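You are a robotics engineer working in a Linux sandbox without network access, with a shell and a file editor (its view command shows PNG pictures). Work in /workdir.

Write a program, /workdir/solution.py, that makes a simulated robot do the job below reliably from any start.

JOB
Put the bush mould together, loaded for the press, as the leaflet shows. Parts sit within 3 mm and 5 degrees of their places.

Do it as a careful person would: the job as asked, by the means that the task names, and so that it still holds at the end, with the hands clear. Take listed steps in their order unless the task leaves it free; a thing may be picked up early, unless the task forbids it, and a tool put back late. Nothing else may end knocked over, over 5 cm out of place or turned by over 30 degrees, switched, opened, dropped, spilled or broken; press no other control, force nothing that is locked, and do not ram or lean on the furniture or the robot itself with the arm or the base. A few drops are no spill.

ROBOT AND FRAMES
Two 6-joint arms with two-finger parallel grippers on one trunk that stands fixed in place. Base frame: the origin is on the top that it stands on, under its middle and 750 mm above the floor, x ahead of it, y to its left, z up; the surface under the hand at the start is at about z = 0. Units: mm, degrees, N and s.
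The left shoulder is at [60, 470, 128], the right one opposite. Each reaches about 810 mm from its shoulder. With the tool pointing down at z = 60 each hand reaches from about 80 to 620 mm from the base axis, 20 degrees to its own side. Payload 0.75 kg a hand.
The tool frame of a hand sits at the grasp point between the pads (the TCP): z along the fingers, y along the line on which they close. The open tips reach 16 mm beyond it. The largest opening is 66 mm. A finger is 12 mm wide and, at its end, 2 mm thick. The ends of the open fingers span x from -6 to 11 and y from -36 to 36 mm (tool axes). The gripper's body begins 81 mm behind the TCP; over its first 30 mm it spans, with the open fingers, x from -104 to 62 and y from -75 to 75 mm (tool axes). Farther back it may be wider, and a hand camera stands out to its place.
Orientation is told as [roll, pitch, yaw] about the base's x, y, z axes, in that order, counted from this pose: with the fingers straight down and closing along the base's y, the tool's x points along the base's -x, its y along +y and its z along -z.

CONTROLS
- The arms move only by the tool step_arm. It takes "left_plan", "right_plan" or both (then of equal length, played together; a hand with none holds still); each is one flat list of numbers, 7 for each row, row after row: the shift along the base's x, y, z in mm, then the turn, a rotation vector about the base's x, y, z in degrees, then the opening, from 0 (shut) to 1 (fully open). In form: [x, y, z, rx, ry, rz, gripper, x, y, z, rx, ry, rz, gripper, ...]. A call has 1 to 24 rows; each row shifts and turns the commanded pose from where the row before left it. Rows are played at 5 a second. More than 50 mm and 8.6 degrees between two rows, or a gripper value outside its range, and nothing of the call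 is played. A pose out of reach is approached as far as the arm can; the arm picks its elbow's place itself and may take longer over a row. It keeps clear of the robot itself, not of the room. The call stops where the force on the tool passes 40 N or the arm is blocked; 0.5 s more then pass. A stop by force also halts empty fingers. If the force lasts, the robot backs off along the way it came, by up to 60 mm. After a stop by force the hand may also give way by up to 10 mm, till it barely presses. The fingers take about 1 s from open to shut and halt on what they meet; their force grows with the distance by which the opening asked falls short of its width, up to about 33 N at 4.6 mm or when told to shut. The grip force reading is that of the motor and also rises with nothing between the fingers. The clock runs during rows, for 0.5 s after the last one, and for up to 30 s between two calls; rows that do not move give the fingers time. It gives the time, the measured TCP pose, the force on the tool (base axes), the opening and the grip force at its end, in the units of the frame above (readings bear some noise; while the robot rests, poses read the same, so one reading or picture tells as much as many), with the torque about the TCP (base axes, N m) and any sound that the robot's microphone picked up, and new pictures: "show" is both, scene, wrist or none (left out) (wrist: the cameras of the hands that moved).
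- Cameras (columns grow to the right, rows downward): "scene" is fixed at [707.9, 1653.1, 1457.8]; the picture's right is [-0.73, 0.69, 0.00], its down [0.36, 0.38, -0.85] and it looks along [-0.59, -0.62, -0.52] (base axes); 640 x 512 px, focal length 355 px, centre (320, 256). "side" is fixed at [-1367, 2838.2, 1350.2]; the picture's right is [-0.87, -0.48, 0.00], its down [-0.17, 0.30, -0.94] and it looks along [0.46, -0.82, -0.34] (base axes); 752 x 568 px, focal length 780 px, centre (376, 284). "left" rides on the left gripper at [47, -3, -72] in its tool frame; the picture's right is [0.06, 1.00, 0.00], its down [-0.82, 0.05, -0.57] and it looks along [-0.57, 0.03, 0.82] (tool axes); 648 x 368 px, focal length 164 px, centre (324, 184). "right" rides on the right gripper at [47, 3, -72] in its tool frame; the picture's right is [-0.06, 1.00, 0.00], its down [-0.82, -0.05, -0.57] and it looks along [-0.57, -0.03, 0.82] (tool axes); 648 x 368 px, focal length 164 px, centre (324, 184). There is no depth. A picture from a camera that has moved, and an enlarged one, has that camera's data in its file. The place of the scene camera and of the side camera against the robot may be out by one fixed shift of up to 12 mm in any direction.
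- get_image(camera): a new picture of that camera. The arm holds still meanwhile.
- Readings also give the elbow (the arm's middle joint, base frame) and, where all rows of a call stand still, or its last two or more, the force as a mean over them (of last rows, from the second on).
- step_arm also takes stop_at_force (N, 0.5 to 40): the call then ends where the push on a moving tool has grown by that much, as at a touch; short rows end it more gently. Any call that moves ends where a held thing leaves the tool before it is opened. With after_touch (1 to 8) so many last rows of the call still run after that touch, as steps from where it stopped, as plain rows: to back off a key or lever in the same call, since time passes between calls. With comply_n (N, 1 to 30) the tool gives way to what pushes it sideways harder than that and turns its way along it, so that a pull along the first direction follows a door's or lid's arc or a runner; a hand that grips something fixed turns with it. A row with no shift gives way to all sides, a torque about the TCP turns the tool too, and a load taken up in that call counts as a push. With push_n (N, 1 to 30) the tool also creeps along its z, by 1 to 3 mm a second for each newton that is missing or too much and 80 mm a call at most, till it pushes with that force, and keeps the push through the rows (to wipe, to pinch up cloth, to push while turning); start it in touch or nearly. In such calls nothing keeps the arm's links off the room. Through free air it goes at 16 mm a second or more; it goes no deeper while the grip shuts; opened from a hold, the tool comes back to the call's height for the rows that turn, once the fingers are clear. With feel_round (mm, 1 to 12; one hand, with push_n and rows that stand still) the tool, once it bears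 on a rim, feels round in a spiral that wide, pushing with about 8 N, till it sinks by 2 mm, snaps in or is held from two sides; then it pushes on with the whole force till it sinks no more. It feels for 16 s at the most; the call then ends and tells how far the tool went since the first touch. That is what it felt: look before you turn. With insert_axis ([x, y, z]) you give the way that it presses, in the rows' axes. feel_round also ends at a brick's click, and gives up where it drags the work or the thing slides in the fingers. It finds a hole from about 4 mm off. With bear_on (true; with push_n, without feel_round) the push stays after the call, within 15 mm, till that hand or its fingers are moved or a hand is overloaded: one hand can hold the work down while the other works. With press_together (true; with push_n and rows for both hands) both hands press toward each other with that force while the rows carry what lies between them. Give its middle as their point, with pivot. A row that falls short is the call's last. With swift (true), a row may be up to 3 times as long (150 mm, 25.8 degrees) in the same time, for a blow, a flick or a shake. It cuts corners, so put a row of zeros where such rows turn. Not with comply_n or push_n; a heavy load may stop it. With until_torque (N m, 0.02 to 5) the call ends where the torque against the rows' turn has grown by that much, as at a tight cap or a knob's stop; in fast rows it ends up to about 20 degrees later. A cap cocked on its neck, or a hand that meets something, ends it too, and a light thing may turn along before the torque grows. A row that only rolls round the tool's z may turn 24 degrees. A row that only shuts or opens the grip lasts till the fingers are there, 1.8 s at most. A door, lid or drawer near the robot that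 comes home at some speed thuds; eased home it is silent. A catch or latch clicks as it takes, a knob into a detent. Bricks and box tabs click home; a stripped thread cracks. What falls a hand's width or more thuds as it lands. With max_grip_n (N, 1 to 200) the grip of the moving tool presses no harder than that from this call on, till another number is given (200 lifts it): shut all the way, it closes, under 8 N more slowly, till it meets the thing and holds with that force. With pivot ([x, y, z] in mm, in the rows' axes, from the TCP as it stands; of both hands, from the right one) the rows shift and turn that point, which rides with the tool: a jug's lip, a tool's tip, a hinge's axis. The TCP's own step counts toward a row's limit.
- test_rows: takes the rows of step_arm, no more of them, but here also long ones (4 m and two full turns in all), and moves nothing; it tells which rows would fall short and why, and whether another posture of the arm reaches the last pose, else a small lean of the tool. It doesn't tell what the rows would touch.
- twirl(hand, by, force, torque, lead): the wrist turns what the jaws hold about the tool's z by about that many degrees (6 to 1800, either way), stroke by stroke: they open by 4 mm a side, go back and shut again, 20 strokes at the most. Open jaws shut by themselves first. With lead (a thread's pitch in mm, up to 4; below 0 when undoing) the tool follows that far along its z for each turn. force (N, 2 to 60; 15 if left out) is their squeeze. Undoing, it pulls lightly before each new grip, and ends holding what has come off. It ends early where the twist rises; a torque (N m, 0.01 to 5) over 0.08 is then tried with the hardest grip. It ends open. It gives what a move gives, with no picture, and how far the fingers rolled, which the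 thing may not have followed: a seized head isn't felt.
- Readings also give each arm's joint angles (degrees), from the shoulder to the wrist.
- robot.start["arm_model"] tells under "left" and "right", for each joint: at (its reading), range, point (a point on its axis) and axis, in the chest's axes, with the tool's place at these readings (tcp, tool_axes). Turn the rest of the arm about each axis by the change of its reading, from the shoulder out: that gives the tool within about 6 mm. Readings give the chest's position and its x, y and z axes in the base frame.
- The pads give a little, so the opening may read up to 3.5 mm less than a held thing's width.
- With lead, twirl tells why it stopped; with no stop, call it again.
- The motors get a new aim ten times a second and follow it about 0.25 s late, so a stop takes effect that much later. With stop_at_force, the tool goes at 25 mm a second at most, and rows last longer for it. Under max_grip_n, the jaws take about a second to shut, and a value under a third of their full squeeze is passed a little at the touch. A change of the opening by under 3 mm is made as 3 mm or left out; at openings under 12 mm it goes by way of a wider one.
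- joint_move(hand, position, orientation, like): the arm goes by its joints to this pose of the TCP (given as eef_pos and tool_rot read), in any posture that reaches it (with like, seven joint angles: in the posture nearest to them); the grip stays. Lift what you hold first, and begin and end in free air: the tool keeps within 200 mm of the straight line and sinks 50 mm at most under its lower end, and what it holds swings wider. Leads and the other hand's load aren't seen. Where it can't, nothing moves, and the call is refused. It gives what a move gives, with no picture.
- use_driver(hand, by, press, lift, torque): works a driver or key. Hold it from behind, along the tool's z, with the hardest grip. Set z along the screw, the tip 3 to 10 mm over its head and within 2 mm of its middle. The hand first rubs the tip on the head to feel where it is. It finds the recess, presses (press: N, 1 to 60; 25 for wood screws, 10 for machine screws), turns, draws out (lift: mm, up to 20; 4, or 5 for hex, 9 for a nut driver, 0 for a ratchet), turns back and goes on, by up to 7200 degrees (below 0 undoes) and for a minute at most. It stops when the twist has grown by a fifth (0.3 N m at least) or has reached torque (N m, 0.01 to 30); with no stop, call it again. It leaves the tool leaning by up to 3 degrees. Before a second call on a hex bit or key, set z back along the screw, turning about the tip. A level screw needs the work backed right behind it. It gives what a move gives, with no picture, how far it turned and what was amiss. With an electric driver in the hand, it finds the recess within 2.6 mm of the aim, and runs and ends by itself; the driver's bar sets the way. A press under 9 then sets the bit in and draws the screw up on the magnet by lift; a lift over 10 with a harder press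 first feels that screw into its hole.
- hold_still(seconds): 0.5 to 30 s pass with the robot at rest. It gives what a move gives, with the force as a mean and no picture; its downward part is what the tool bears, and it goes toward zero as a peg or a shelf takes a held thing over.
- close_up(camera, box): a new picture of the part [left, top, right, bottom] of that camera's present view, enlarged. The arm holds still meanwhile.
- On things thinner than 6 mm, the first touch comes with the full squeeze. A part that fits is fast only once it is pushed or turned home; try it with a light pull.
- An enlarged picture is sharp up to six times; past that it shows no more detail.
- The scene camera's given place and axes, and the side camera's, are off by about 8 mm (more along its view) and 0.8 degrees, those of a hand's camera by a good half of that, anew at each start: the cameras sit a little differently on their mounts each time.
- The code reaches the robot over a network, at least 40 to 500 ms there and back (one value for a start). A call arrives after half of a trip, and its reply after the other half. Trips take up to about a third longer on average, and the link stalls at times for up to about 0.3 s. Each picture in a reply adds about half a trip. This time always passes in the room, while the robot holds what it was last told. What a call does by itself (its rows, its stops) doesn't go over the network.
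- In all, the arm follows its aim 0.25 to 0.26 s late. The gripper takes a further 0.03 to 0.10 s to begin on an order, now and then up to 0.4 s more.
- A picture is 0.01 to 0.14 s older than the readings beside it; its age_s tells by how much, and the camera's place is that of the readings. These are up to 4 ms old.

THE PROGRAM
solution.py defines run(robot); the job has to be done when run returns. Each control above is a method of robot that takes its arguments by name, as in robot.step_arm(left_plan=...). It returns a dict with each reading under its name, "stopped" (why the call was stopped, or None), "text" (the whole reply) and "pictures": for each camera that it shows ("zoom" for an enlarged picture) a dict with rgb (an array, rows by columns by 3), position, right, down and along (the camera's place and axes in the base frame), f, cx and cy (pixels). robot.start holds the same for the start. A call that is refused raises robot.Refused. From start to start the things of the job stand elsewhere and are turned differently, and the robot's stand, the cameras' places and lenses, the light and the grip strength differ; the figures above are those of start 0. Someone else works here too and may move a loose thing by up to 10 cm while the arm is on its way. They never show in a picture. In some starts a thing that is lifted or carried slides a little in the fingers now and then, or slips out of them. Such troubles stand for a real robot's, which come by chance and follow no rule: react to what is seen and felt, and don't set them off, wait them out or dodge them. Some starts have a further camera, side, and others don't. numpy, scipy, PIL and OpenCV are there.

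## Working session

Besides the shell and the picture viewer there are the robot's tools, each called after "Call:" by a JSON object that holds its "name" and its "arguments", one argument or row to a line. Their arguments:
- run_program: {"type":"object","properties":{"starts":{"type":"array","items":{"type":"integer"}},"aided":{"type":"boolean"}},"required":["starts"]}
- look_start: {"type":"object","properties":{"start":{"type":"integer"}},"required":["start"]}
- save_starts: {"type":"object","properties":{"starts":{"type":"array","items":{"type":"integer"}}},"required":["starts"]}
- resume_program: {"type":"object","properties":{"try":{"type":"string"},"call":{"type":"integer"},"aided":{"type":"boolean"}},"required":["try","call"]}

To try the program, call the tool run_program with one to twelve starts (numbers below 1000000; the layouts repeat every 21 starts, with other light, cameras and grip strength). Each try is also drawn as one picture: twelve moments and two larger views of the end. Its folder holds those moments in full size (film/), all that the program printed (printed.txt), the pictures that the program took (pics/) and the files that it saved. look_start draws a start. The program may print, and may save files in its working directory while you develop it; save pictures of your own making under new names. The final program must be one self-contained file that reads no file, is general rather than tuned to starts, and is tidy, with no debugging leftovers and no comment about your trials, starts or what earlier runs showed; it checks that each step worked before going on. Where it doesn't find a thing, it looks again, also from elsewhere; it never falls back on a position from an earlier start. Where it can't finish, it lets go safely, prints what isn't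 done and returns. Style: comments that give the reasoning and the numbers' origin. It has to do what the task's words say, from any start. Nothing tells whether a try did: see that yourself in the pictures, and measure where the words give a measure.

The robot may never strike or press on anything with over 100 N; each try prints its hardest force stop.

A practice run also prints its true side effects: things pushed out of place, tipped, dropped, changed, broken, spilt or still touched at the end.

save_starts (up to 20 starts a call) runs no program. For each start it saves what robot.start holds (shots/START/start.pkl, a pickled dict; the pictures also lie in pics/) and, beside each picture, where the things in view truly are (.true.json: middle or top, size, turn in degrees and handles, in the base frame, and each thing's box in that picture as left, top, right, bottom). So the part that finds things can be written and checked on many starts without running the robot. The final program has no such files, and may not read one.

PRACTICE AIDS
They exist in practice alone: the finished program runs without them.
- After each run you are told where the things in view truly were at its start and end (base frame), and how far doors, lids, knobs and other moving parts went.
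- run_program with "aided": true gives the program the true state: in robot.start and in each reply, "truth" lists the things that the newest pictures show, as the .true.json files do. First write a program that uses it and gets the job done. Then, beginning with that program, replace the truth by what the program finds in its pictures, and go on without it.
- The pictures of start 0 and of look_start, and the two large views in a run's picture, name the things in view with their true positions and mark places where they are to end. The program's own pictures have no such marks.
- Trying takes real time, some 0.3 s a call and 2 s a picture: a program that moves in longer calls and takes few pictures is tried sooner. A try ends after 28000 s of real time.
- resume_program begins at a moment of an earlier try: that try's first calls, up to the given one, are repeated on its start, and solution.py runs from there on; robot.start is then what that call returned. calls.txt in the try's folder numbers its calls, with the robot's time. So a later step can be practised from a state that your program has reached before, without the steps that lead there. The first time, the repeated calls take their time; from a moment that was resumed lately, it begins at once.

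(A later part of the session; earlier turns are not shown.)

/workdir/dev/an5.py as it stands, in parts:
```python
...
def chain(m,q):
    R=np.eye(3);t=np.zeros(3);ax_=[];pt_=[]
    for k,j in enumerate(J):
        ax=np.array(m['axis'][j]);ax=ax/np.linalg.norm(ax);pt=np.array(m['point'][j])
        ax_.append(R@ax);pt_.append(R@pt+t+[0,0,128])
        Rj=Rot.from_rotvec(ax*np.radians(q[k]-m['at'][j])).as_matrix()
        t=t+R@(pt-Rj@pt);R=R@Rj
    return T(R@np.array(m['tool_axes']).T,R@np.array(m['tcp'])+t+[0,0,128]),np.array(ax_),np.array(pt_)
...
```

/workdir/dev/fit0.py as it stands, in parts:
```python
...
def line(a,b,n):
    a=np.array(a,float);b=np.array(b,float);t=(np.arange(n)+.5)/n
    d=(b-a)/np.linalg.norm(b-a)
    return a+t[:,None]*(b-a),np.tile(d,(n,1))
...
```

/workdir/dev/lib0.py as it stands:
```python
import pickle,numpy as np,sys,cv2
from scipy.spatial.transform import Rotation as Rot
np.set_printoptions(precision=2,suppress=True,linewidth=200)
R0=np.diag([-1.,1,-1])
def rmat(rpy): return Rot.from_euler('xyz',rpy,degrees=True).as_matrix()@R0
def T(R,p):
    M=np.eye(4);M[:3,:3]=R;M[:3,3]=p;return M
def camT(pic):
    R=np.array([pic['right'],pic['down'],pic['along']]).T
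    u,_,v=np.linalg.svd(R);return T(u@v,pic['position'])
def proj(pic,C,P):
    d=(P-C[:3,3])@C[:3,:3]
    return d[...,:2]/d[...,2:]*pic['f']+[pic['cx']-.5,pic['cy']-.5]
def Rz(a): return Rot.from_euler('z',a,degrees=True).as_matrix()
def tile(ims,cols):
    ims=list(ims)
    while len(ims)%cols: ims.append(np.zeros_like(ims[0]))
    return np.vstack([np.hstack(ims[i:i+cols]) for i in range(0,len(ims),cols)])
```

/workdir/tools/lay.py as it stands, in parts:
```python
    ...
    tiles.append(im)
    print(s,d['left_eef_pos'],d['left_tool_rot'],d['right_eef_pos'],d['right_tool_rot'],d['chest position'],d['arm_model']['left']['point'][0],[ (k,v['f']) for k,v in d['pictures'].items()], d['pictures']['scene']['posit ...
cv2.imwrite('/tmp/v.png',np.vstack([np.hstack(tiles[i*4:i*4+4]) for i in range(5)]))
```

Call:
{"name": "run_program", "arguments": {
  "starts": [1,3],
  "aided": true
}}

```text
start 1: the program ran to its end; ended at 63 s after 44 calls; force stops 0; side effects: none; picture: runs/006_start1/film.png
truly, at the start (base frame, mm): mould base middle [290.0, -30.0, 12.0], turned -90.0 degrees; guide pin middle [415.0, 74.0, 50.0], turned -90.0 degrees; guide pin middle [415.0, -134.0, 50.0], turned -90.0 degrees; core pin middle [149.0, 221.0, 20.0], turned 40.0 degrees; inner tube middle [392.0, 156.0, 12.0], turned -160.0 degrees; outer shell middle [333.0, 135.0, 12.0], turned 89.0 degrees; core pin middle [259.0, 166.0, 20.0], turned 63.0 degrees; inner tube middle [209.0, 244.0, 12.0], turned 16.0 degrees; outer shell middle [375.0, 248.0, 12.0], turned 104.0 degrees; core pin middle [363.0, -17.0, 20.0], turned -93.0 degrees; inner tube middle [157.0, 131.0, 12.0], turned -51.0 degrees; outer shell middle [440.0, 340.0, 12.0], turned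 -17.0 degrees; cavity plate middle [90.0, -205.0, 12.0], turned 119.0 degrees; pot plate middle [341.0, -302.0, 10.0], turned -99.0 degrees; rubber charge middle [126.0, 22.0, 6.0], turned 176.0 degrees; rubber charge middle [459.0, 226.0, 6.0], turned -43.0 degrees
truly, at the end (base frame, mm): mould base middle [290.0, -30.0, 12.0], turned -90.0 degrees; guide pin middle [415.0, 74.0, 50.0], turned -90.0 degrees; guide pin middle [415.0, -134.0, 50.0], turned -90.0 degrees; core pin middle [149.0, 221.0, 20.0], turned 40.0 degrees; inner tube middle [392.0, 156.0, 12.0], turned -160.0 degrees; outer shell middle [333.0, 135.0, 12.0], turned 89.0 degrees; core pin middle [259.0, 166.0, 20.0], turned 63.0 degrees; inner tube middle [209.0, 244.0, 12.0], turned 16.0 degrees; outer shell middle [375.0, 248.0, 12.0], turned 104.0 degrees; core pin middle [363.0, -17.0, 20.0], turned -93.0 degrees; inner tube middle [157.0, 131.0, 12.0], turned -51.0 degrees; outer shell middle [440.0, 340.0, 12.0], turned -17.0 degrees; cavity plate middle [90.0, -205.0, 12.0], turned 119.0 degrees; pot plate middle [341.0, -302.0, 10.0], turned -99.0 degrees; rubber charge middle [126.0, 22.0, 6.0], turned 176.0 degrees; rubber charge middle [459.0, 226.0, 6.0], turned -43.0 degrees
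1 65.9 0.0
0.75 50.0 0.0
0.5 32.9 0.0
0.25 15.9 0.0
0 0.0 25.4
1 65.9 0.0
0.75 50.0 0.1
0.5 32.9 0.1
0.25 17.0 0.1
0 0.0 25.6

start 3: the program ran to its end; ended at 74 s after 44 calls; force stops 0; side effects: none; picture: runs/006_start3/film.png
truly, at the start (base frame, mm): mould base middle [307.0, -39.0, 12.0], turned -80.0 degrees; guide pin middle [415.0, 74.0, 50.0], turned -90.0 degrees; guide pin middle [415.0, -134.0, 50.0], turned -90.0 degrees; core pin middle [278.0, 242.0, 20.0], turned -14.0 degrees; inner tube middle [395.0, 128.0, 12.0], turned 54.0 degrees; outer shell middle [324.0, 161.0, 12.0], turned 5.0 degrees; core pin middle [280.0, 150.0, 20.0], turned -66.0 degrees; inner tube middle [389.0, 200.0, 12.0], turned 102.0 degrees; outer shell middle [141.0, 4.0, 12.0], turned -147.0 degrees; core pin middle [80.0, -8.0, 20.0], turned -7.0 degrees; inner tube middle [470.0, 18.0, 12.0], turned 174.0 degrees; outer shell middle [193.0, 147.0, 12.0], turned 12.0 degrees; cavity plate middle [130.0, -224.0, 12.0], turned -175.0 degrees; pot plate middle [338.0, -404.0, 10.0], turned 88.0 degrees; rubber charge middle [347.0, 287.0, 6.0], turned 108.0 degrees; rubber charge middle [185.0, 77.0, 6.0], turned 50.0 degrees
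truly, at the end (base frame, mm): mould base middle [307.0, -39.0, 12.0], turned -80.0 degrees; guide pin middle [415.0, 74.0, 50.0], turned -90.0 degrees; guide pin middle [415.0, -134.0, 50.0], turned -90.0 degrees; core pin middle [278.0, 242.0, 20.0], turned -14.0 degrees; inner tube middle [395.0, 128.0, 12.0], turned 54.0 degrees; outer shell middle [324.0, 161.0, 12.0], turned 5.0 degrees; core pin middle [280.0, 150.0, 20.0], turned -66.0 degrees; inner tube middle [389.0, 200.0, 12.0], turned 102.0 degrees; outer shell middle [141.0, 4.0, 12.0], turned -147.0 degrees; core pin middle [80.0, -8.0, 20.0], turned -7.0 degrees; inner tube middle [470.0, 18.0, 12.0], turned 174.0 degrees; outer shell middle [193.0, 147.0, 12.0], turned 12.0 degrees; cavity plate middle [130.0, -224.0, 12.0], turned -175.0 degrees; pot plate middle [338.0, -404.0, 10.0], turned 88.0 degrees; rubber charge middle [347.0, 287.0, 6.0], turned 108.0 degrees; rubber charge middle [185.0, 77.0, 6.0], turned 50.0 degrees
1 65.8 0.0
0.75 49.8 0.0
0.5 32.8 0.0
0.25 16.8 0.1
0 0.0 26.1
1 66.1 0.1
0.75 50.1 0.0
0.5 33.0 0.0
0.25 16.0 0.0
0 0.0 26.2
```

```bash
cd /workdir; cat > dev/show.py <<'EOF'
from lib0 import *
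D=pickle.load(open(sys.argv[1],'rb'))
ims=[e['pic']['rgb'] for e in D['log'] if e['kind']=='pic' and e['tag'] in sys.argv[3:]]
ims=[(255*(i/255.)**.7).astype(np.uint8) for i in ims]
if sys.argv[3]=='other': ims=[i[::-1,::-1] for i in ims]
cv2.imwrite('/tmp/v.png',tile(ims,int(sys.argv[2]))[...,::-1])
EOF
python3 dev/show.py runs/006_start1/log.pkl 2 other; cp /tmp/v.png /tmp/v2.png; python3 dev/show.py runs/006_start1/log.pkl 2 own ownz; python3 -c "
import cv2; a=cv2.imread('/tmp/v.png'); cv2.imwrite('/tmp/v.png',a[:368*5])"
```

```text
(no output)
```

View /tmp/v2.png

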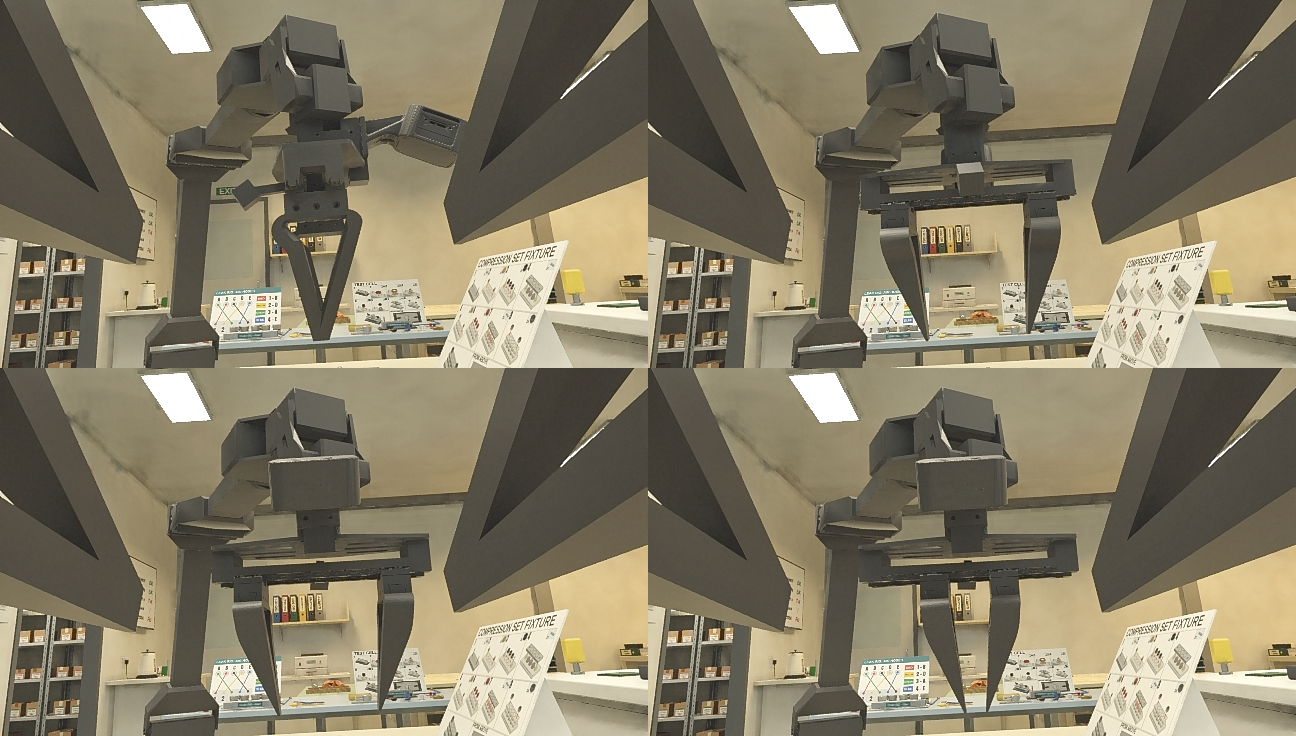

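View /tmp/v.png

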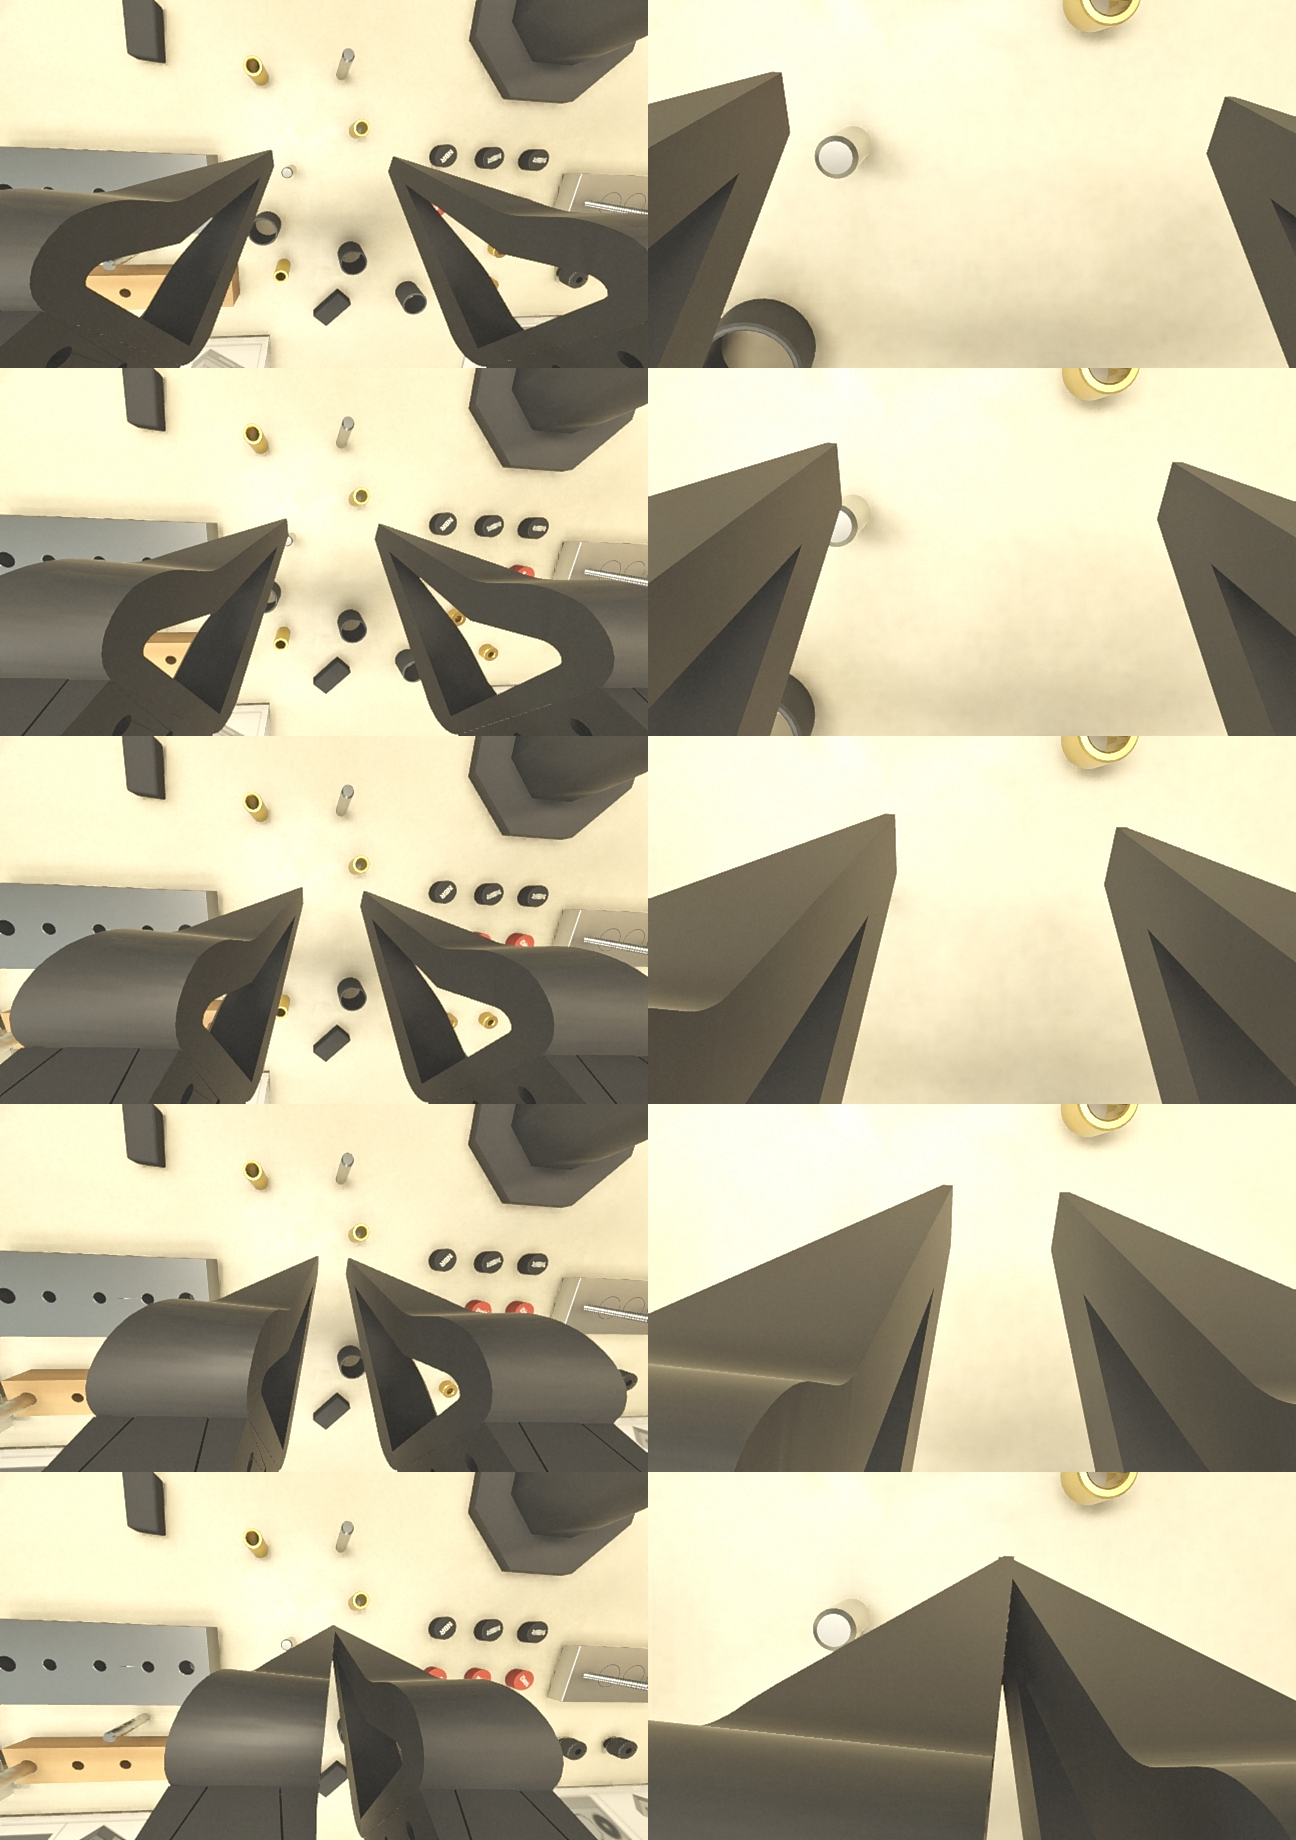

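```bash
cd /workdir; cat > dev/an6.py <<'EOF'
from lib0 import *
for f in sys.argv[1:]:
  D=pickle.load(open(f,'rb'))
  for n in('left','right'):
    E=[e for e in D['log'] if e['kind']=='pic' and e['tag']=='ownz' and e['arm']==n][:4]
    planes={}
    for e in E:
        pic=e['pic'];g=pic['rgb'].astype(np.float32).mean(2)
        Tt=T(rmat(e['r'][n+'_tool_rot']),e['r'][n+'_eef_pos']);X=np.linalg.inv(Tt)@camT(pic)
        op=e['r'][n+'_opening']
        dark=np.median(g[300:,:30]);br=np.median(g[:40,200:400]);th=(dark+br)/2
        big=cv2.resize(g,None,fx=4,fy=4,interpolation=cv2.INTER_CUBIC)
        m=cv2.morphologyEx((big<th).astype(np.uint8),cv2.MORPH_OPEN,np.ones((3,3)))
        cs,_=cv2.findContours(m,cv2.RETR_EXTERNAL,cv2.CHAIN_APPROX_NONE)
        cs=sorted(cs,key=cv2.contourArea)[-2:];cs.sort(key=lambda c:c[:,0,0].mean())
        for sg,c in zip((-1,1),cs):
            c=(c[:,0]+.5)/4
            top=c[np.argmin(c[:,1]+.3*sg*c[:,0])]
            near=c[np.linalg.norm(c-top,axis=1)<90]
            knee=near[np.argmin(sg*near[:,0]-.1*near[:,1]*(op/66*1.6+.6))]
            for k,uv in(('A',top),('B',knee)):
                d=X[:3,:3]@[(uv[0]-pic['cx'])/pic['f'],(uv[1]-pic['cy'])/pic['f'],1]
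                planes.setdefault(k,[]).append((X[:3,3]-[0,sg*op/2,0],d/np.linalg.norm(d),sg,op,uv))
    print(f,n,'cam nominal',X[:3,3])
    for k,v in planes.items():
        A=sum(np.eye(3)-np.outer(d,d) for o,d,*_ in v);b=sum((np.eye(3)-np.outer(d,d))@o for o,d,*_ in v)
        P=np.linalg.solve(A,b);print(k,P,[round(float(np.linalg.norm(np.cross(P-o,d))),2) for o,d,*_ in v])
EOF
python3 dev/an6.py runs/006_start1/log.pkl runs/006_start3/log.pkl
```

```text
runs/006_start1/log.pkl left cam nominal [ 47.24  -2.14 -72.04]
A [10.25  4.98 10.46] [0.14, 0.17, 0.13, 0.14, 0.15, 0.23, 0.04, 0.21]
B [-0.93  5.51 11.34] [0.9, 0.86, 3.67, 0.6, 0.79, 0.26, 0.47, 0.17]
runs/006_start1/log.pkl right cam nominal [ 46.99   2.96 -71.7 ]
A [ 8.28  5.03 15.55] [0.22, 0.12, 0.14, 0.19, 0.19, 0.14, 0.09, 0.24]
B [-1.92  5.02 15.86] [0.14, 0.17, 0.31, 0.1, 0.12, 0.19, 0.14, 0.1]
runs/006_start3/log.pkl left cam nominal [ 46.74  -2.29 -72.06]
A [8.1  1.17 8.48] [0.23, 0.16, 0.21, 0.08, 0.15, 0.21, 0.09, 0.21]
B [-2.1   1.22  8.71] [0.25, 0.23, 0.05, 0.22, 0.14, 0.3, 0.11, 0.22]
runs/006_start3/log.pkl right cam nominal [ 47.32   2.95 -71.36]
A [ 7.67 -0.13  7.45] [0.19, 0.05, 0.2, 0.06, 0.05, 0.14, 0.16, 0.23]
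B [-2.57 -0.2   7.68] [0.22, 0.09, 0.15, 0.07, 0.06, 0.19, 0.07, 0.26]
```

```bash
cd /workdir; cat > dev/an7.py <<'EOF'
from lib0 import *
D=pickle.load(open('runs/005_start1/log.pkl','rb'))
for n in('left','right'):
    Xs=[];
    for e in D['log']:
        if e['kind']=='pic' and e['arm']==n:
            Tt=T(rmat(e['r'][n+'_tool_rot']),e['r'][n+'_eef_pos']);X=np.linalg.inv(Tt)@camT(e['pic'])
            Xs.append(np.r_[X[:3,3],Rot.from_matrix(X[:3,:3]).as_rotvec(degrees=True)])
    print(n,np.mean(Xs,0),np.std(Xs,0))
D=pickle.load(open('runs/006_start1/log.pkl','rb'))
E=[(i,e) for i,e in enumerate(D['log']) if e['kind']=='pic' and e['tag']=='other']
ims=[]
for (i,e),(ax,off) in zip(E,[(0,-38),(1,15),(1,-15),(1,-15)]):
    r=D['log'][i-1]['r'];pic=e['pic']
    Tt=T(rmat(r['left_tool_rot']),r['left_eef_pos']);M=np.linalg.inv(camT(pic))@Tt
    a,z=np.meshgrid(np.arange(-130,110,.3),np.arange(-190,40,.3))
    P=np.dstack([a,0*a+off,z]) if ax==0 else np.dstack([0*a+off,a,z])
    q=proj(pic,np.linalg.inv(M),P).astype(np.float32)
    im=cv2.remap((255*(pic['rgb']/255.)**.6).astype(np.uint8),q[...,0],q[...,1],cv2.INTER_CUBIC)
    for v in range(-180,120,20):
        x=int((v+130)/.3);cv2.line(im,(x,0),(x,2000),(0,255,0) if v else (255,0,0),1);cv2.putText(im,str(v),(x+2,12),0,.4,(255,0,255))
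        y=int((v+190)/.3);cv2.line(im,(0,y),(2000,y),(0,255,0) if v else (255,0,0),1);cv2.putText(im,str(v),(2,y-2),0,.4,(255,0,255))
    ims.append(im)
cv2.imwrite('/tmp/v.png',tile(ims,2)[...,::-1])
EOF
python3 dev/an7.py
```

```text
left [ 47.06  -2.39 -71.54 -28.04 -26.51  83.61] [0.2  0.17 0.19 0.05 0.03 0.04]
right [ 47.28   2.83 -71.43 -26.83 -28.61  90.2 ] [0.17 0.15 0.17 0.03 0.04 0.04]
```

View /tmp/v.png

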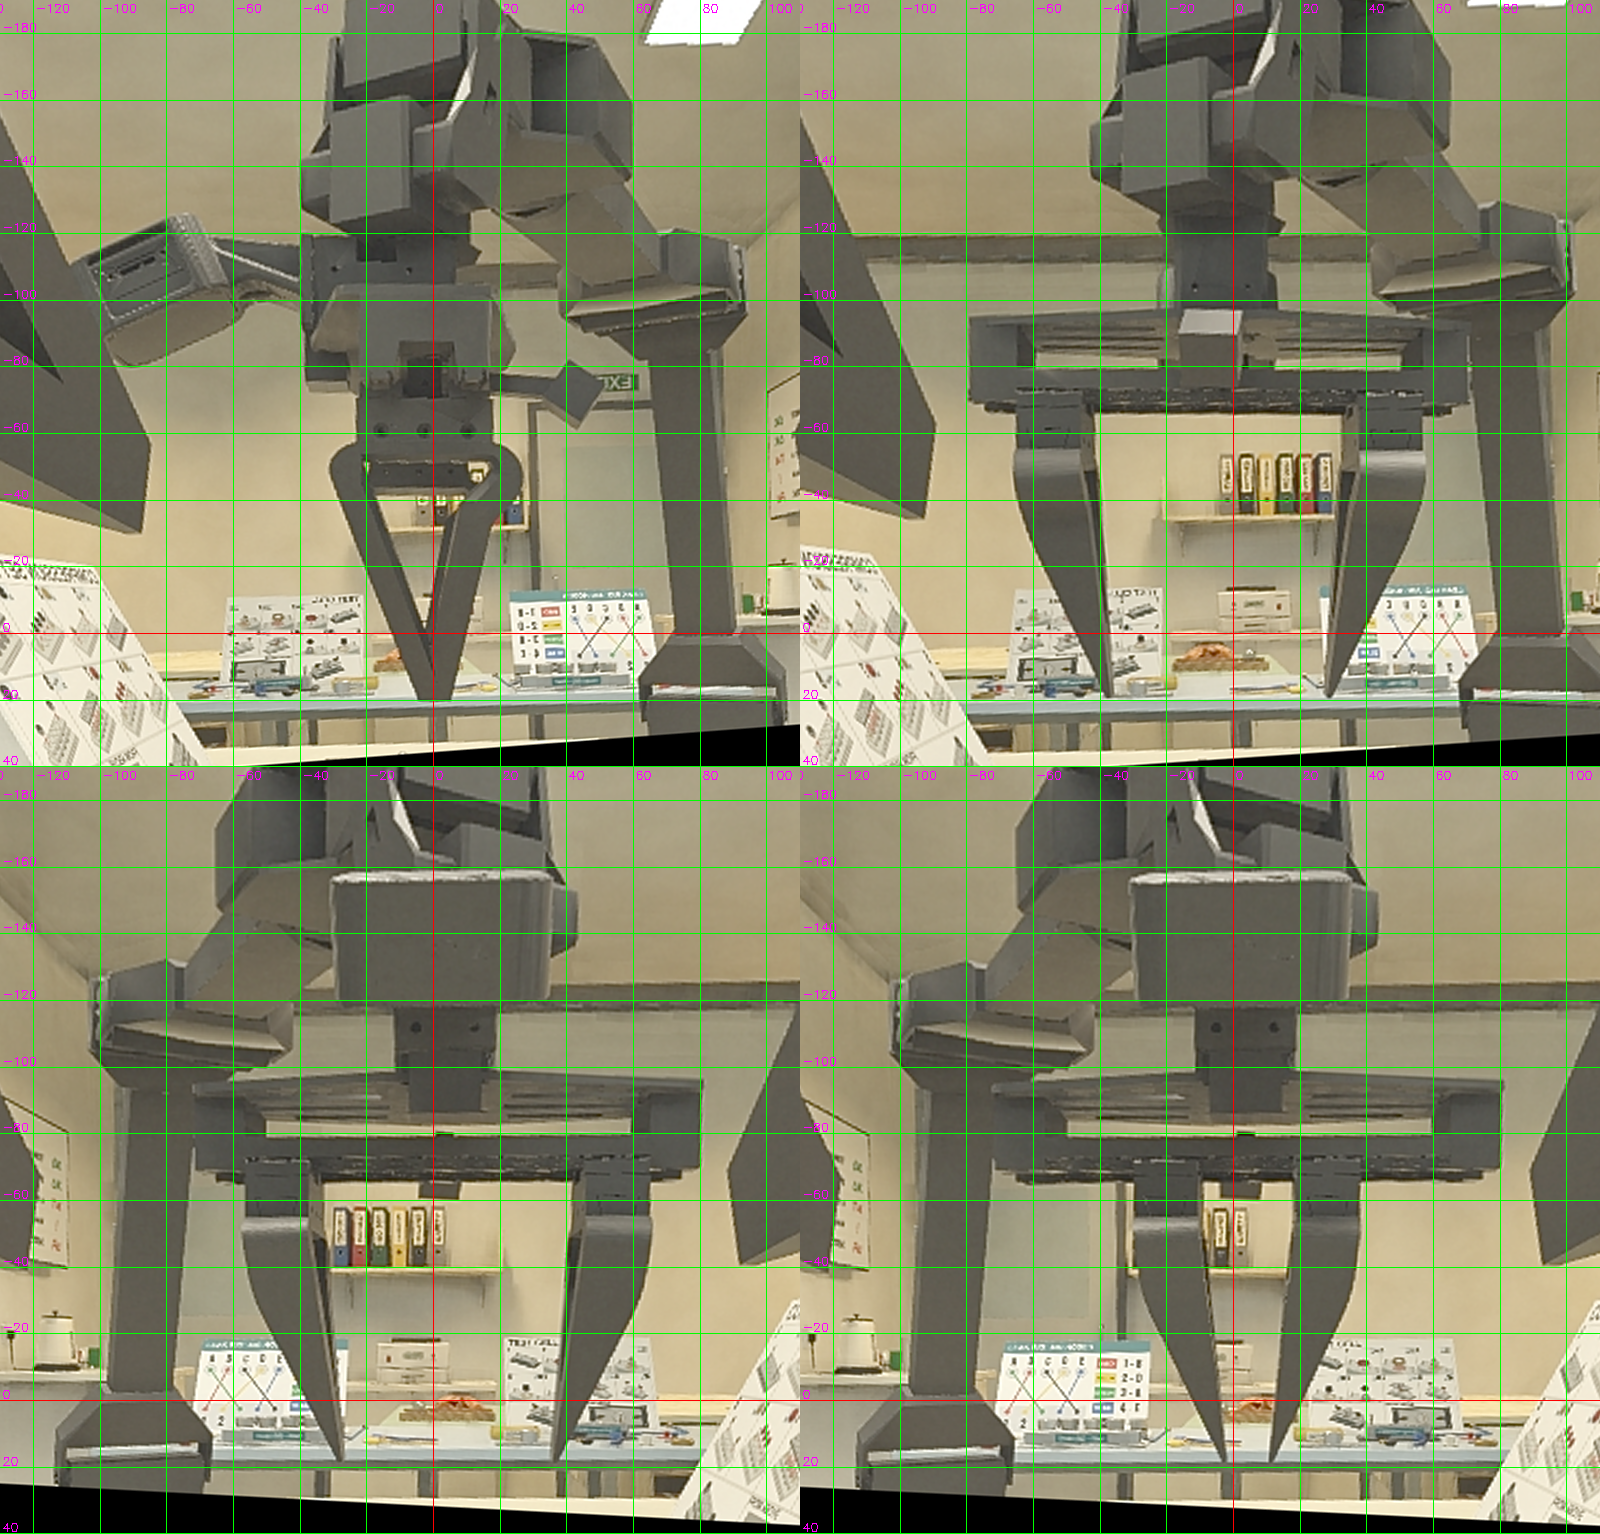

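```bash
cd /workdir; cat > dev/an8.py <<'EOF'
from lib0 import *
exec(open('dev/an5.py').read().split('for f in sys.argv')[0])
for f in('runs/005_start1/log.pkl','runs/005_start3/log.pkl'):
  D=pickle.load(open(f,'rb'))
  for n in('left','right'):
    m=D['start']['arm_model'][n];X=[];Y=[];Z=[]
    v=lambda X:np.r_[X[:3,3],Rot.from_matrix(X[:3,:3]).as_rotvec(degrees=True)]
    for e in D['log']:
        if e['kind']=='pic' and e['arm']==n:
            Tt=T(rmat(e['r'][n+'_tool_rot']),e['r'][n+'_eef_pos']);Tq=chain(m,np.array(e['r'][n+'_joint angles'])[J])[0]
            X.append(v(np.linalg.inv(Tq)@camT(e['pic'])));Y.append(v(np.linalg.inv(Tq)@Tt));Z.append(v(np.linalg.inv(Tt)@camT(e['pic'])))
    print(n,'q->cam',np.mean(X,0),np.std(X,0));print(n,'q->tool',np.mean(Y,0),np.std(Y,0));print(n,'tool->cam',np.mean(Z,0),np.std(Z,0))
D=pickle.load(open('runs/006_start1/log.pkl','rb'))
for e in D['log'][-30:]:
    n=e['arm']
    if e['kind']=='pic': print('   ',e['pic']['position'],e['pic']['along']*100)
    else: print(e['r'][n+'_eef_pos'],e['r'][n+'_tool_rot'],e['r'][n+'_joint angles'])
EOF
python3 dev/an8.py
```

```text
left q->cam [ 47.07  -2.35 -71.59 -28.04 -26.52  83.64] [0.26 0.17 0.22 0.04 0.05 0.05]
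left q->tool [ 0.01  0.02 -0.05 -0.   -0.    0.03] [0.19 0.19 0.24 0.05 0.04 0.04]
left tool->cam [ 47.06  -2.39 -71.54 -28.04 -26.51  83.61] [0.2  0.17 0.19 0.05 0.03 0.04]
right q->cam [ 47.23   2.89 -71.39 -26.82 -28.57  90.18] [0.22 0.15 0.22 0.06 0.04 0.05]
right q->tool [-0.01  0.08  0.05 -0.01  0.03 -0.02] [0.29 0.21 0.26 0.04 0.05 0.06]
right tool->cam [ 47.28   2.83 -71.43 -26.83 -28.61  90.2 ] [0.17 0.15 0.17 0.03 0.04 0.04]
left q->cam [ 46.6   -2.3  -71.68 -28.05 -26.45  83.63] [0.23 0.18 0.3  0.04 0.04 0.05]
left q->tool [-0.02 -0.09 -0.15  0.01 -0.01 -0.01] [0.24 0.17 0.23 0.06 0.05 0.05]
left tool->cam [ 46.61  -2.21 -71.53 -28.04 -26.44  83.64] [0.22 0.2  0.24 0.04 0.04 0.02]
right q->cam [ 47.24   2.78 -71.41 -26.85 -28.51  90.24] [0.21 0.23 0.2  0.05 0.04 0.05]
right q->tool [ 0.01  0.05 -0.02 -0.    0.   -0.  ] [0.23 0.25 0.24 0.04 0.05 0.04]
right tool->cam [ 47.24   2.74 -71.38 -26.84 -28.52  90.24] [0.19 0.21 0.13 0.04 0.03 0.03]
[250.9, 199.8, 128.1] [0.9, 24.9, 0.6] [44.7, 9.1, 0.0, 101.5, 16.8, 88.2, 41.7]
    [238.2 196.4 213.3] [ 17.59   4.76 -98.32]
    [238.2 196.4 213.3] [ 17.59   4.76 -98.32]
[250.7, 200.1, 128.3] [0.9, 24.9, 0.6] [44.7, 9.0, 0.0, 101.6, 16.8, 88.3, 41.7]
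    [238.  196.6 213.4] [ 17.6    4.76 -98.32]
    [238.  196.6 213.5] [ 17.61   4.77 -98.32]
[250.3, 200.4, 128.4] [0.9, 24.9, 0.6] [44.7, 9.0, 0.0, 101.6, 16.8, 88.3, 41.7]
    [237.9 196.8 213.6] [ 17.62   4.77 -98.31]
    [237.9 196.9 213.6] [ 17.62   4.77 -98.31]
[250.2, 200.5, 128.6] [0.9, 24.9, 0.6] [44.7, 8.9, 0.0, 101.6, 16.8, 88.3, 41.7]
    [237.7 197.1 213.8] [ 17.63   4.77 -98.32]
    [237.7 197.1 213.8] [ 17.64   4.77 -98.32]
[250.2, 200.6, 128.8] [0.9, 24.9, 0.6] [44.7, 8.9, 0.0, 101.7, 16.8, 88.3, 41.7]
    [237.6 197.2 214. ] [ 17.67   4.74 -98.31]
    [237.6 197.2 214. ] [ 17.67   4.74 -98.31]
[198.5, -303.5, 139.6] [0.7, 24.5, -0.5] [36.4, -11.7, 0.0, 123.8, 15.1, 87.7, 33.7]
    [ 185.6 -301.3  224.2] [ 18.28  -2.65 -98.28]
    [ 185.6 -301.3  224.2] [ 18.28  -2.65 -98.28]
[198.3, -303.2, 139.6] [0.9, 24.6, -0.4] [36.4, -11.7, 0.0, 123.8, 15.2, 87.7, 33.6]
    [ 185.5 -301.3  224.4] [ 18.09  -2.42 -98.32]
    [ 185.5 -301.3  224.4] [ 18.09  -2.42 -98.32]
[198.3, -303.4, 139.5] [0.6, 24.5, -0.5] [36.5, -11.7, 0.0, 123.8, 15.0, 87.7, 33.8]
    [ 185.4 -301.2  224. ] [ 18.26  -2.79 -98.28]
    [ 185.4 -301.2  224. ] [ 18.26  -2.8  -98.28]
[198.2, -303.3, 139.2] [0.6, 24.7, -0.4] [36.4, -11.6, 0.0, 123.8, 15.1, 87.7, 33.7]
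    [ 185.5 -301.   224. ] [ 17.96  -2.75 -98.34]
    [ 185.5 -301.   224. ] [ 17.95  -2.75 -98.34]
[198.2, -303.3, 139.2] [0.6, 24.7, -0.4] [36.4, -11.6, 0.0, 123.8, 15.1, 87.7, 33.7]
    [ 185.5 -301.   224. ] [ 17.95  -2.76 -98.34]
    [ 185.5 -301.   224. ] [ 17.95  -2.76 -98.34]
```

```bash
cd /workdir; cat > dev/an9.py <<'EOF'
from lib0 import *
from scipy.optimize import least_squares
# silhouette points of the fingers near the tips, for all cameras and openings
data=[];cams=[]
for f in('runs/006_start1/log.pkl','runs/006_start3/log.pkl'):
  D=pickle.load(open(f,'rb'))
  for n in('left','right'):
    E=[e for e in D['log'] if e['kind']=='pic' and e['tag']=='ownz' and e['arm']==n][:4]
    e=E[0];Tt=T(rmat(e['r'][n+'_tool_rot']),e['r'][n+'_eef_pos']);cams.append(np.linalg.inv(Tt)@camT(e['pic']))
    for e in E:
        pic=e['pic'];g=pic['rgb'].astype(np.float32).mean(2);op=e['r'][n+'_opening']
        dark=np.median(g[300:,:30]);br=np.median(g[:40,200:400]);th=(dark+br)/2
        big=cv2.resize(g,None,fx=4,fy=4,interpolation=cv2.INTER_CUBIC)
        m=cv2.morphologyEx((big<th).astype(np.uint8),cv2.MORPH_OPEN,np.ones((3,3)))
        cs,_=cv2.findContours(m,cv2.RETR_EXTERNAL,cv2.CHAIN_APPROX_NONE)
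        cs=sorted(cs,key=cv2.contourArea)[-2:];cs.sort(key=lambda c:c[:,0,0].mean())
        for sg,c in zip((-1,1),cs):
            c=(c[:,0]+.5)/4
            top=c[np.argmin(c[:,1]+.3*sg*c[:,0])]
            near=c[(np.linalg.norm(c-top,axis=1)<170)&(c[:,0]>3)&(c[:,0]<645)][::6]
            data.append((len(cams)-1,sg,op,(near-[pic['cx'],pic['cy']])/pic['f'],pic['f']))
tip0=[(5.1,5,10.6),(3.2,5,15.7),(3,1.2,8.6),(2.5,-.15,7.55)]
def segs(p):
    # far-inner line, tip, tip thickness, near-outer line  (x, y beyond half opening, z)
    A=np.array([2.9+p[0],0,14.9]);B=np.array([2.9-p[0],0,14.9]);C=A+[0,p[1],0]
    F=np.array([p[2],p[3],-10]);O=np.array([p[4],p[5],-10])
    return [(B,F),(A,B),(A,C),(C,O)]
def res(x):
    S=segs(x[:6]);out=[]
    for k,sg,op,xy,f in data:
        d=x[6+6*k:12+6*k];C=T(Rot.from_rotvec(d[:3],degrees=True).as_matrix()@cams[k][:3,:3],cams[k][:3,3]+d[3:])
        ds=[]
        for a,b in S:
            P=(np.array([a,b])+[0,op/2,0])*[1,sg,1];c=(P-C[:3,3])@C[:3,:3];u=c[:,:2]/c[:,2:]
            t=np.clip((xy-u[0])@(u[1]-u[0])/np.sum((u[1]-u[0])**2),0,1.5 if np.linalg.norm(a-b)>15 else 1)
            ds.append(np.linalg.norm(xy-u[0]-t[:,None]*(u[1]-u[0]),axis=1)*f)
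        out.append(np.min(ds,0))
    out.append(np.concatenate([x[6+6*k:9+6*k] for k in range(4)])/.1)
    return np.concatenate(out)
x0=np.r_[5.1,1.5,-10,1.5,16,12,np.concatenate([np.r_[0,0,0,np.array([2.9,0,14.9])-t] for t in tip0])]
r=least_squares(res,x0,loss='soft_l1',f_scale=.5);print(r.x[:6]);print(r.x[6:].reshape(4,6));print(np.percentile(np.abs(r.fun),[50,75,90,95]))
EOF
python3 dev/an9.py
```

```text
[  5.02   1.52 -10.66   2.31  12.83  12.71]
[[-0.26  0.   -0.04 -2.39 -5.53  4.22]
 [ 0.19 -0.03  0.35 -0.14 -4.44 -0.96]
 [-0.36 -0.31 -0.22  0.23 -2.09  6.29]
 [ 0.09  0.08  0.09  0.37  0.4   7.22]]
[0.2  0.34 0.5  0.61]
```

```bash
cd /workdir; cat > dev/an10.py <<'EOF'
from lib0 import *
exec(open('dev/an5.py').read().split('for f in sys.argv')[0])
for f in('runs/005_start1/log.pkl','runs/005_start3/log.pkl'):
  D=pickle.load(open(f,'rb'))
  for n in('left','right'):
    m=D['start']['arm_model'][n];qp=np.array(m['at'])[J];A=[];Y=[];info=[]
    Rs=rmat(D['start'][n+'_tool_rot'])
    for e in D['log']:
        if e['kind']!='move' or e['arm']!=n: continue
        q=np.array(e['r'][n+'_joint angles'])[J];Tq,ax,pt=chain(m,q)
        Jq=np.vstack([ax.T,np.cross(ax,Tq[:3,3]-pt).T*np.pi/180]);Ji=np.linalg.inv(Jq)
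        err=np.r_[Rot.from_matrix(e['R']@Tq[:3,:3].T).as_rotvec(degrees=True),e['p']-Tq[:3,3]]
        lag=Ji@err
        O=np.eye(6);O[:3,:3]=Tq[:3,:3]@Rs.T
        dq=q-qp;qp=q
        ok=np.abs(dq)>(.15 if e['tag']=='fr' else 1)
        fr=e['tag']=='fr'
        row=np.c_[-Ji@O,np.eye(6),np.diag(np.sign(dq))*fr,np.diag(np.sign(dq))*(not fr)]
        A.append(row[ok]);Y.append(lag[ok]);info+=[(j,fr) for j in range(6) if ok[j]]
    A=np.vstack(A);Y=np.concatenate(Y);info=np.array(info)
    x=np.linalg.solve(A.T@A/.15**2+np.diag(1/np.array([2]*3+[10]*3+[.5]*6+[1]*12)**2),A.T@Y/.15**2);r=Y-A@x
    print(f,n,D['start'][n+'_tool_rot'],D['start'][n+'_eef_pos'],'off',x[:6],'\n  c',x[6:12],'h slow',x[12:18],'h fast',x[18:])
    print('  res slow',np.array([r[(info[:,0]==j)&(info[:,1]==1)].std() for j in range(6)]),'fast',np.array([r[(info[:,0]==j)&(info[:,1]==0)].std() for j in range(6)]))
EOF
python3 dev/an10.py 2>&1 | grep -v Warn
```

```text
runs/005_start1/log.pkl left [0.4, 0.8, -0.1] [423.0, 296.2, 216.7] off [-0.8  -0.8   0.18 -0.16 -1.96  6.03] 
  c [-0.05 -0.71 -0.47  0.23 -0.3  -0.01] h slow [0.16 0.76 0.41 0.23 0.17 0.12] h fast [0.05 0.54 0.63 0.22 0.25 0.13]
  res slow [0.06 0.11 0.14 0.   0.09 0.05] fast [0.11 0.22 0.32 0.22 0.19 0.18]
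runs/005_start1/log.pkl right [-0.8, 0.5, 0.2] [350.2, -47.5, 215.6] off [ 1.44 -0.67  0.23 -2.27  2.28  9.6 ] 
  c [ 0.33 -0.73 -0.44  0.2  -0.2   0.01] h slow [0.1  0.78 0.37 0.02 0.18 0.14] h fast [0.01 0.54 0.5  0.25 0.2  0.19]
  res slow [0.08 0.07 0.14 0.   0.09 0.04] fast [0.18 0.26 0.26 0.19 0.24 0.28]
runs/005_start3/log.pkl left [0.7, 0.6, -0.3] [319.8, 148.4, 216.7] off [-0.97 -0.52 -0.13 -1.89 -0.49  8.56] 
  c [ 0.19 -0.98 -0.58  0.09  0.39 -0.  ] h slow [0.16 0.83 0.43 0.   0.17 0.13] h fast [0.12 0.38 0.44 0.14 0.13 0.12]
  res slow [0.05 0.15 0.16 0.   0.1  0.05] fast [0.18 0.33 0.45 0.15 0.32 0.22]
runs/005_start3/log.pkl right [-0.5, 0.6, 0.4] [337.3, -102.3, 216.6] off [ 0.9  -0.42  0.09 -3.37 -0.88  4.98] 
  c [ 0.24 -0.84  0.05  0.17 -0.18  0.  ] h slow [ 0.15  0.78  0.43 -0.08  0.26  0.16] h fast [0.   0.55 0.55 0.12 0.16 0.13]
  res slow [0.05 0.16 0.25 0.   0.19 0.05] fast [0.17 0.36 0.43 0.14 0.3  0.25]
```

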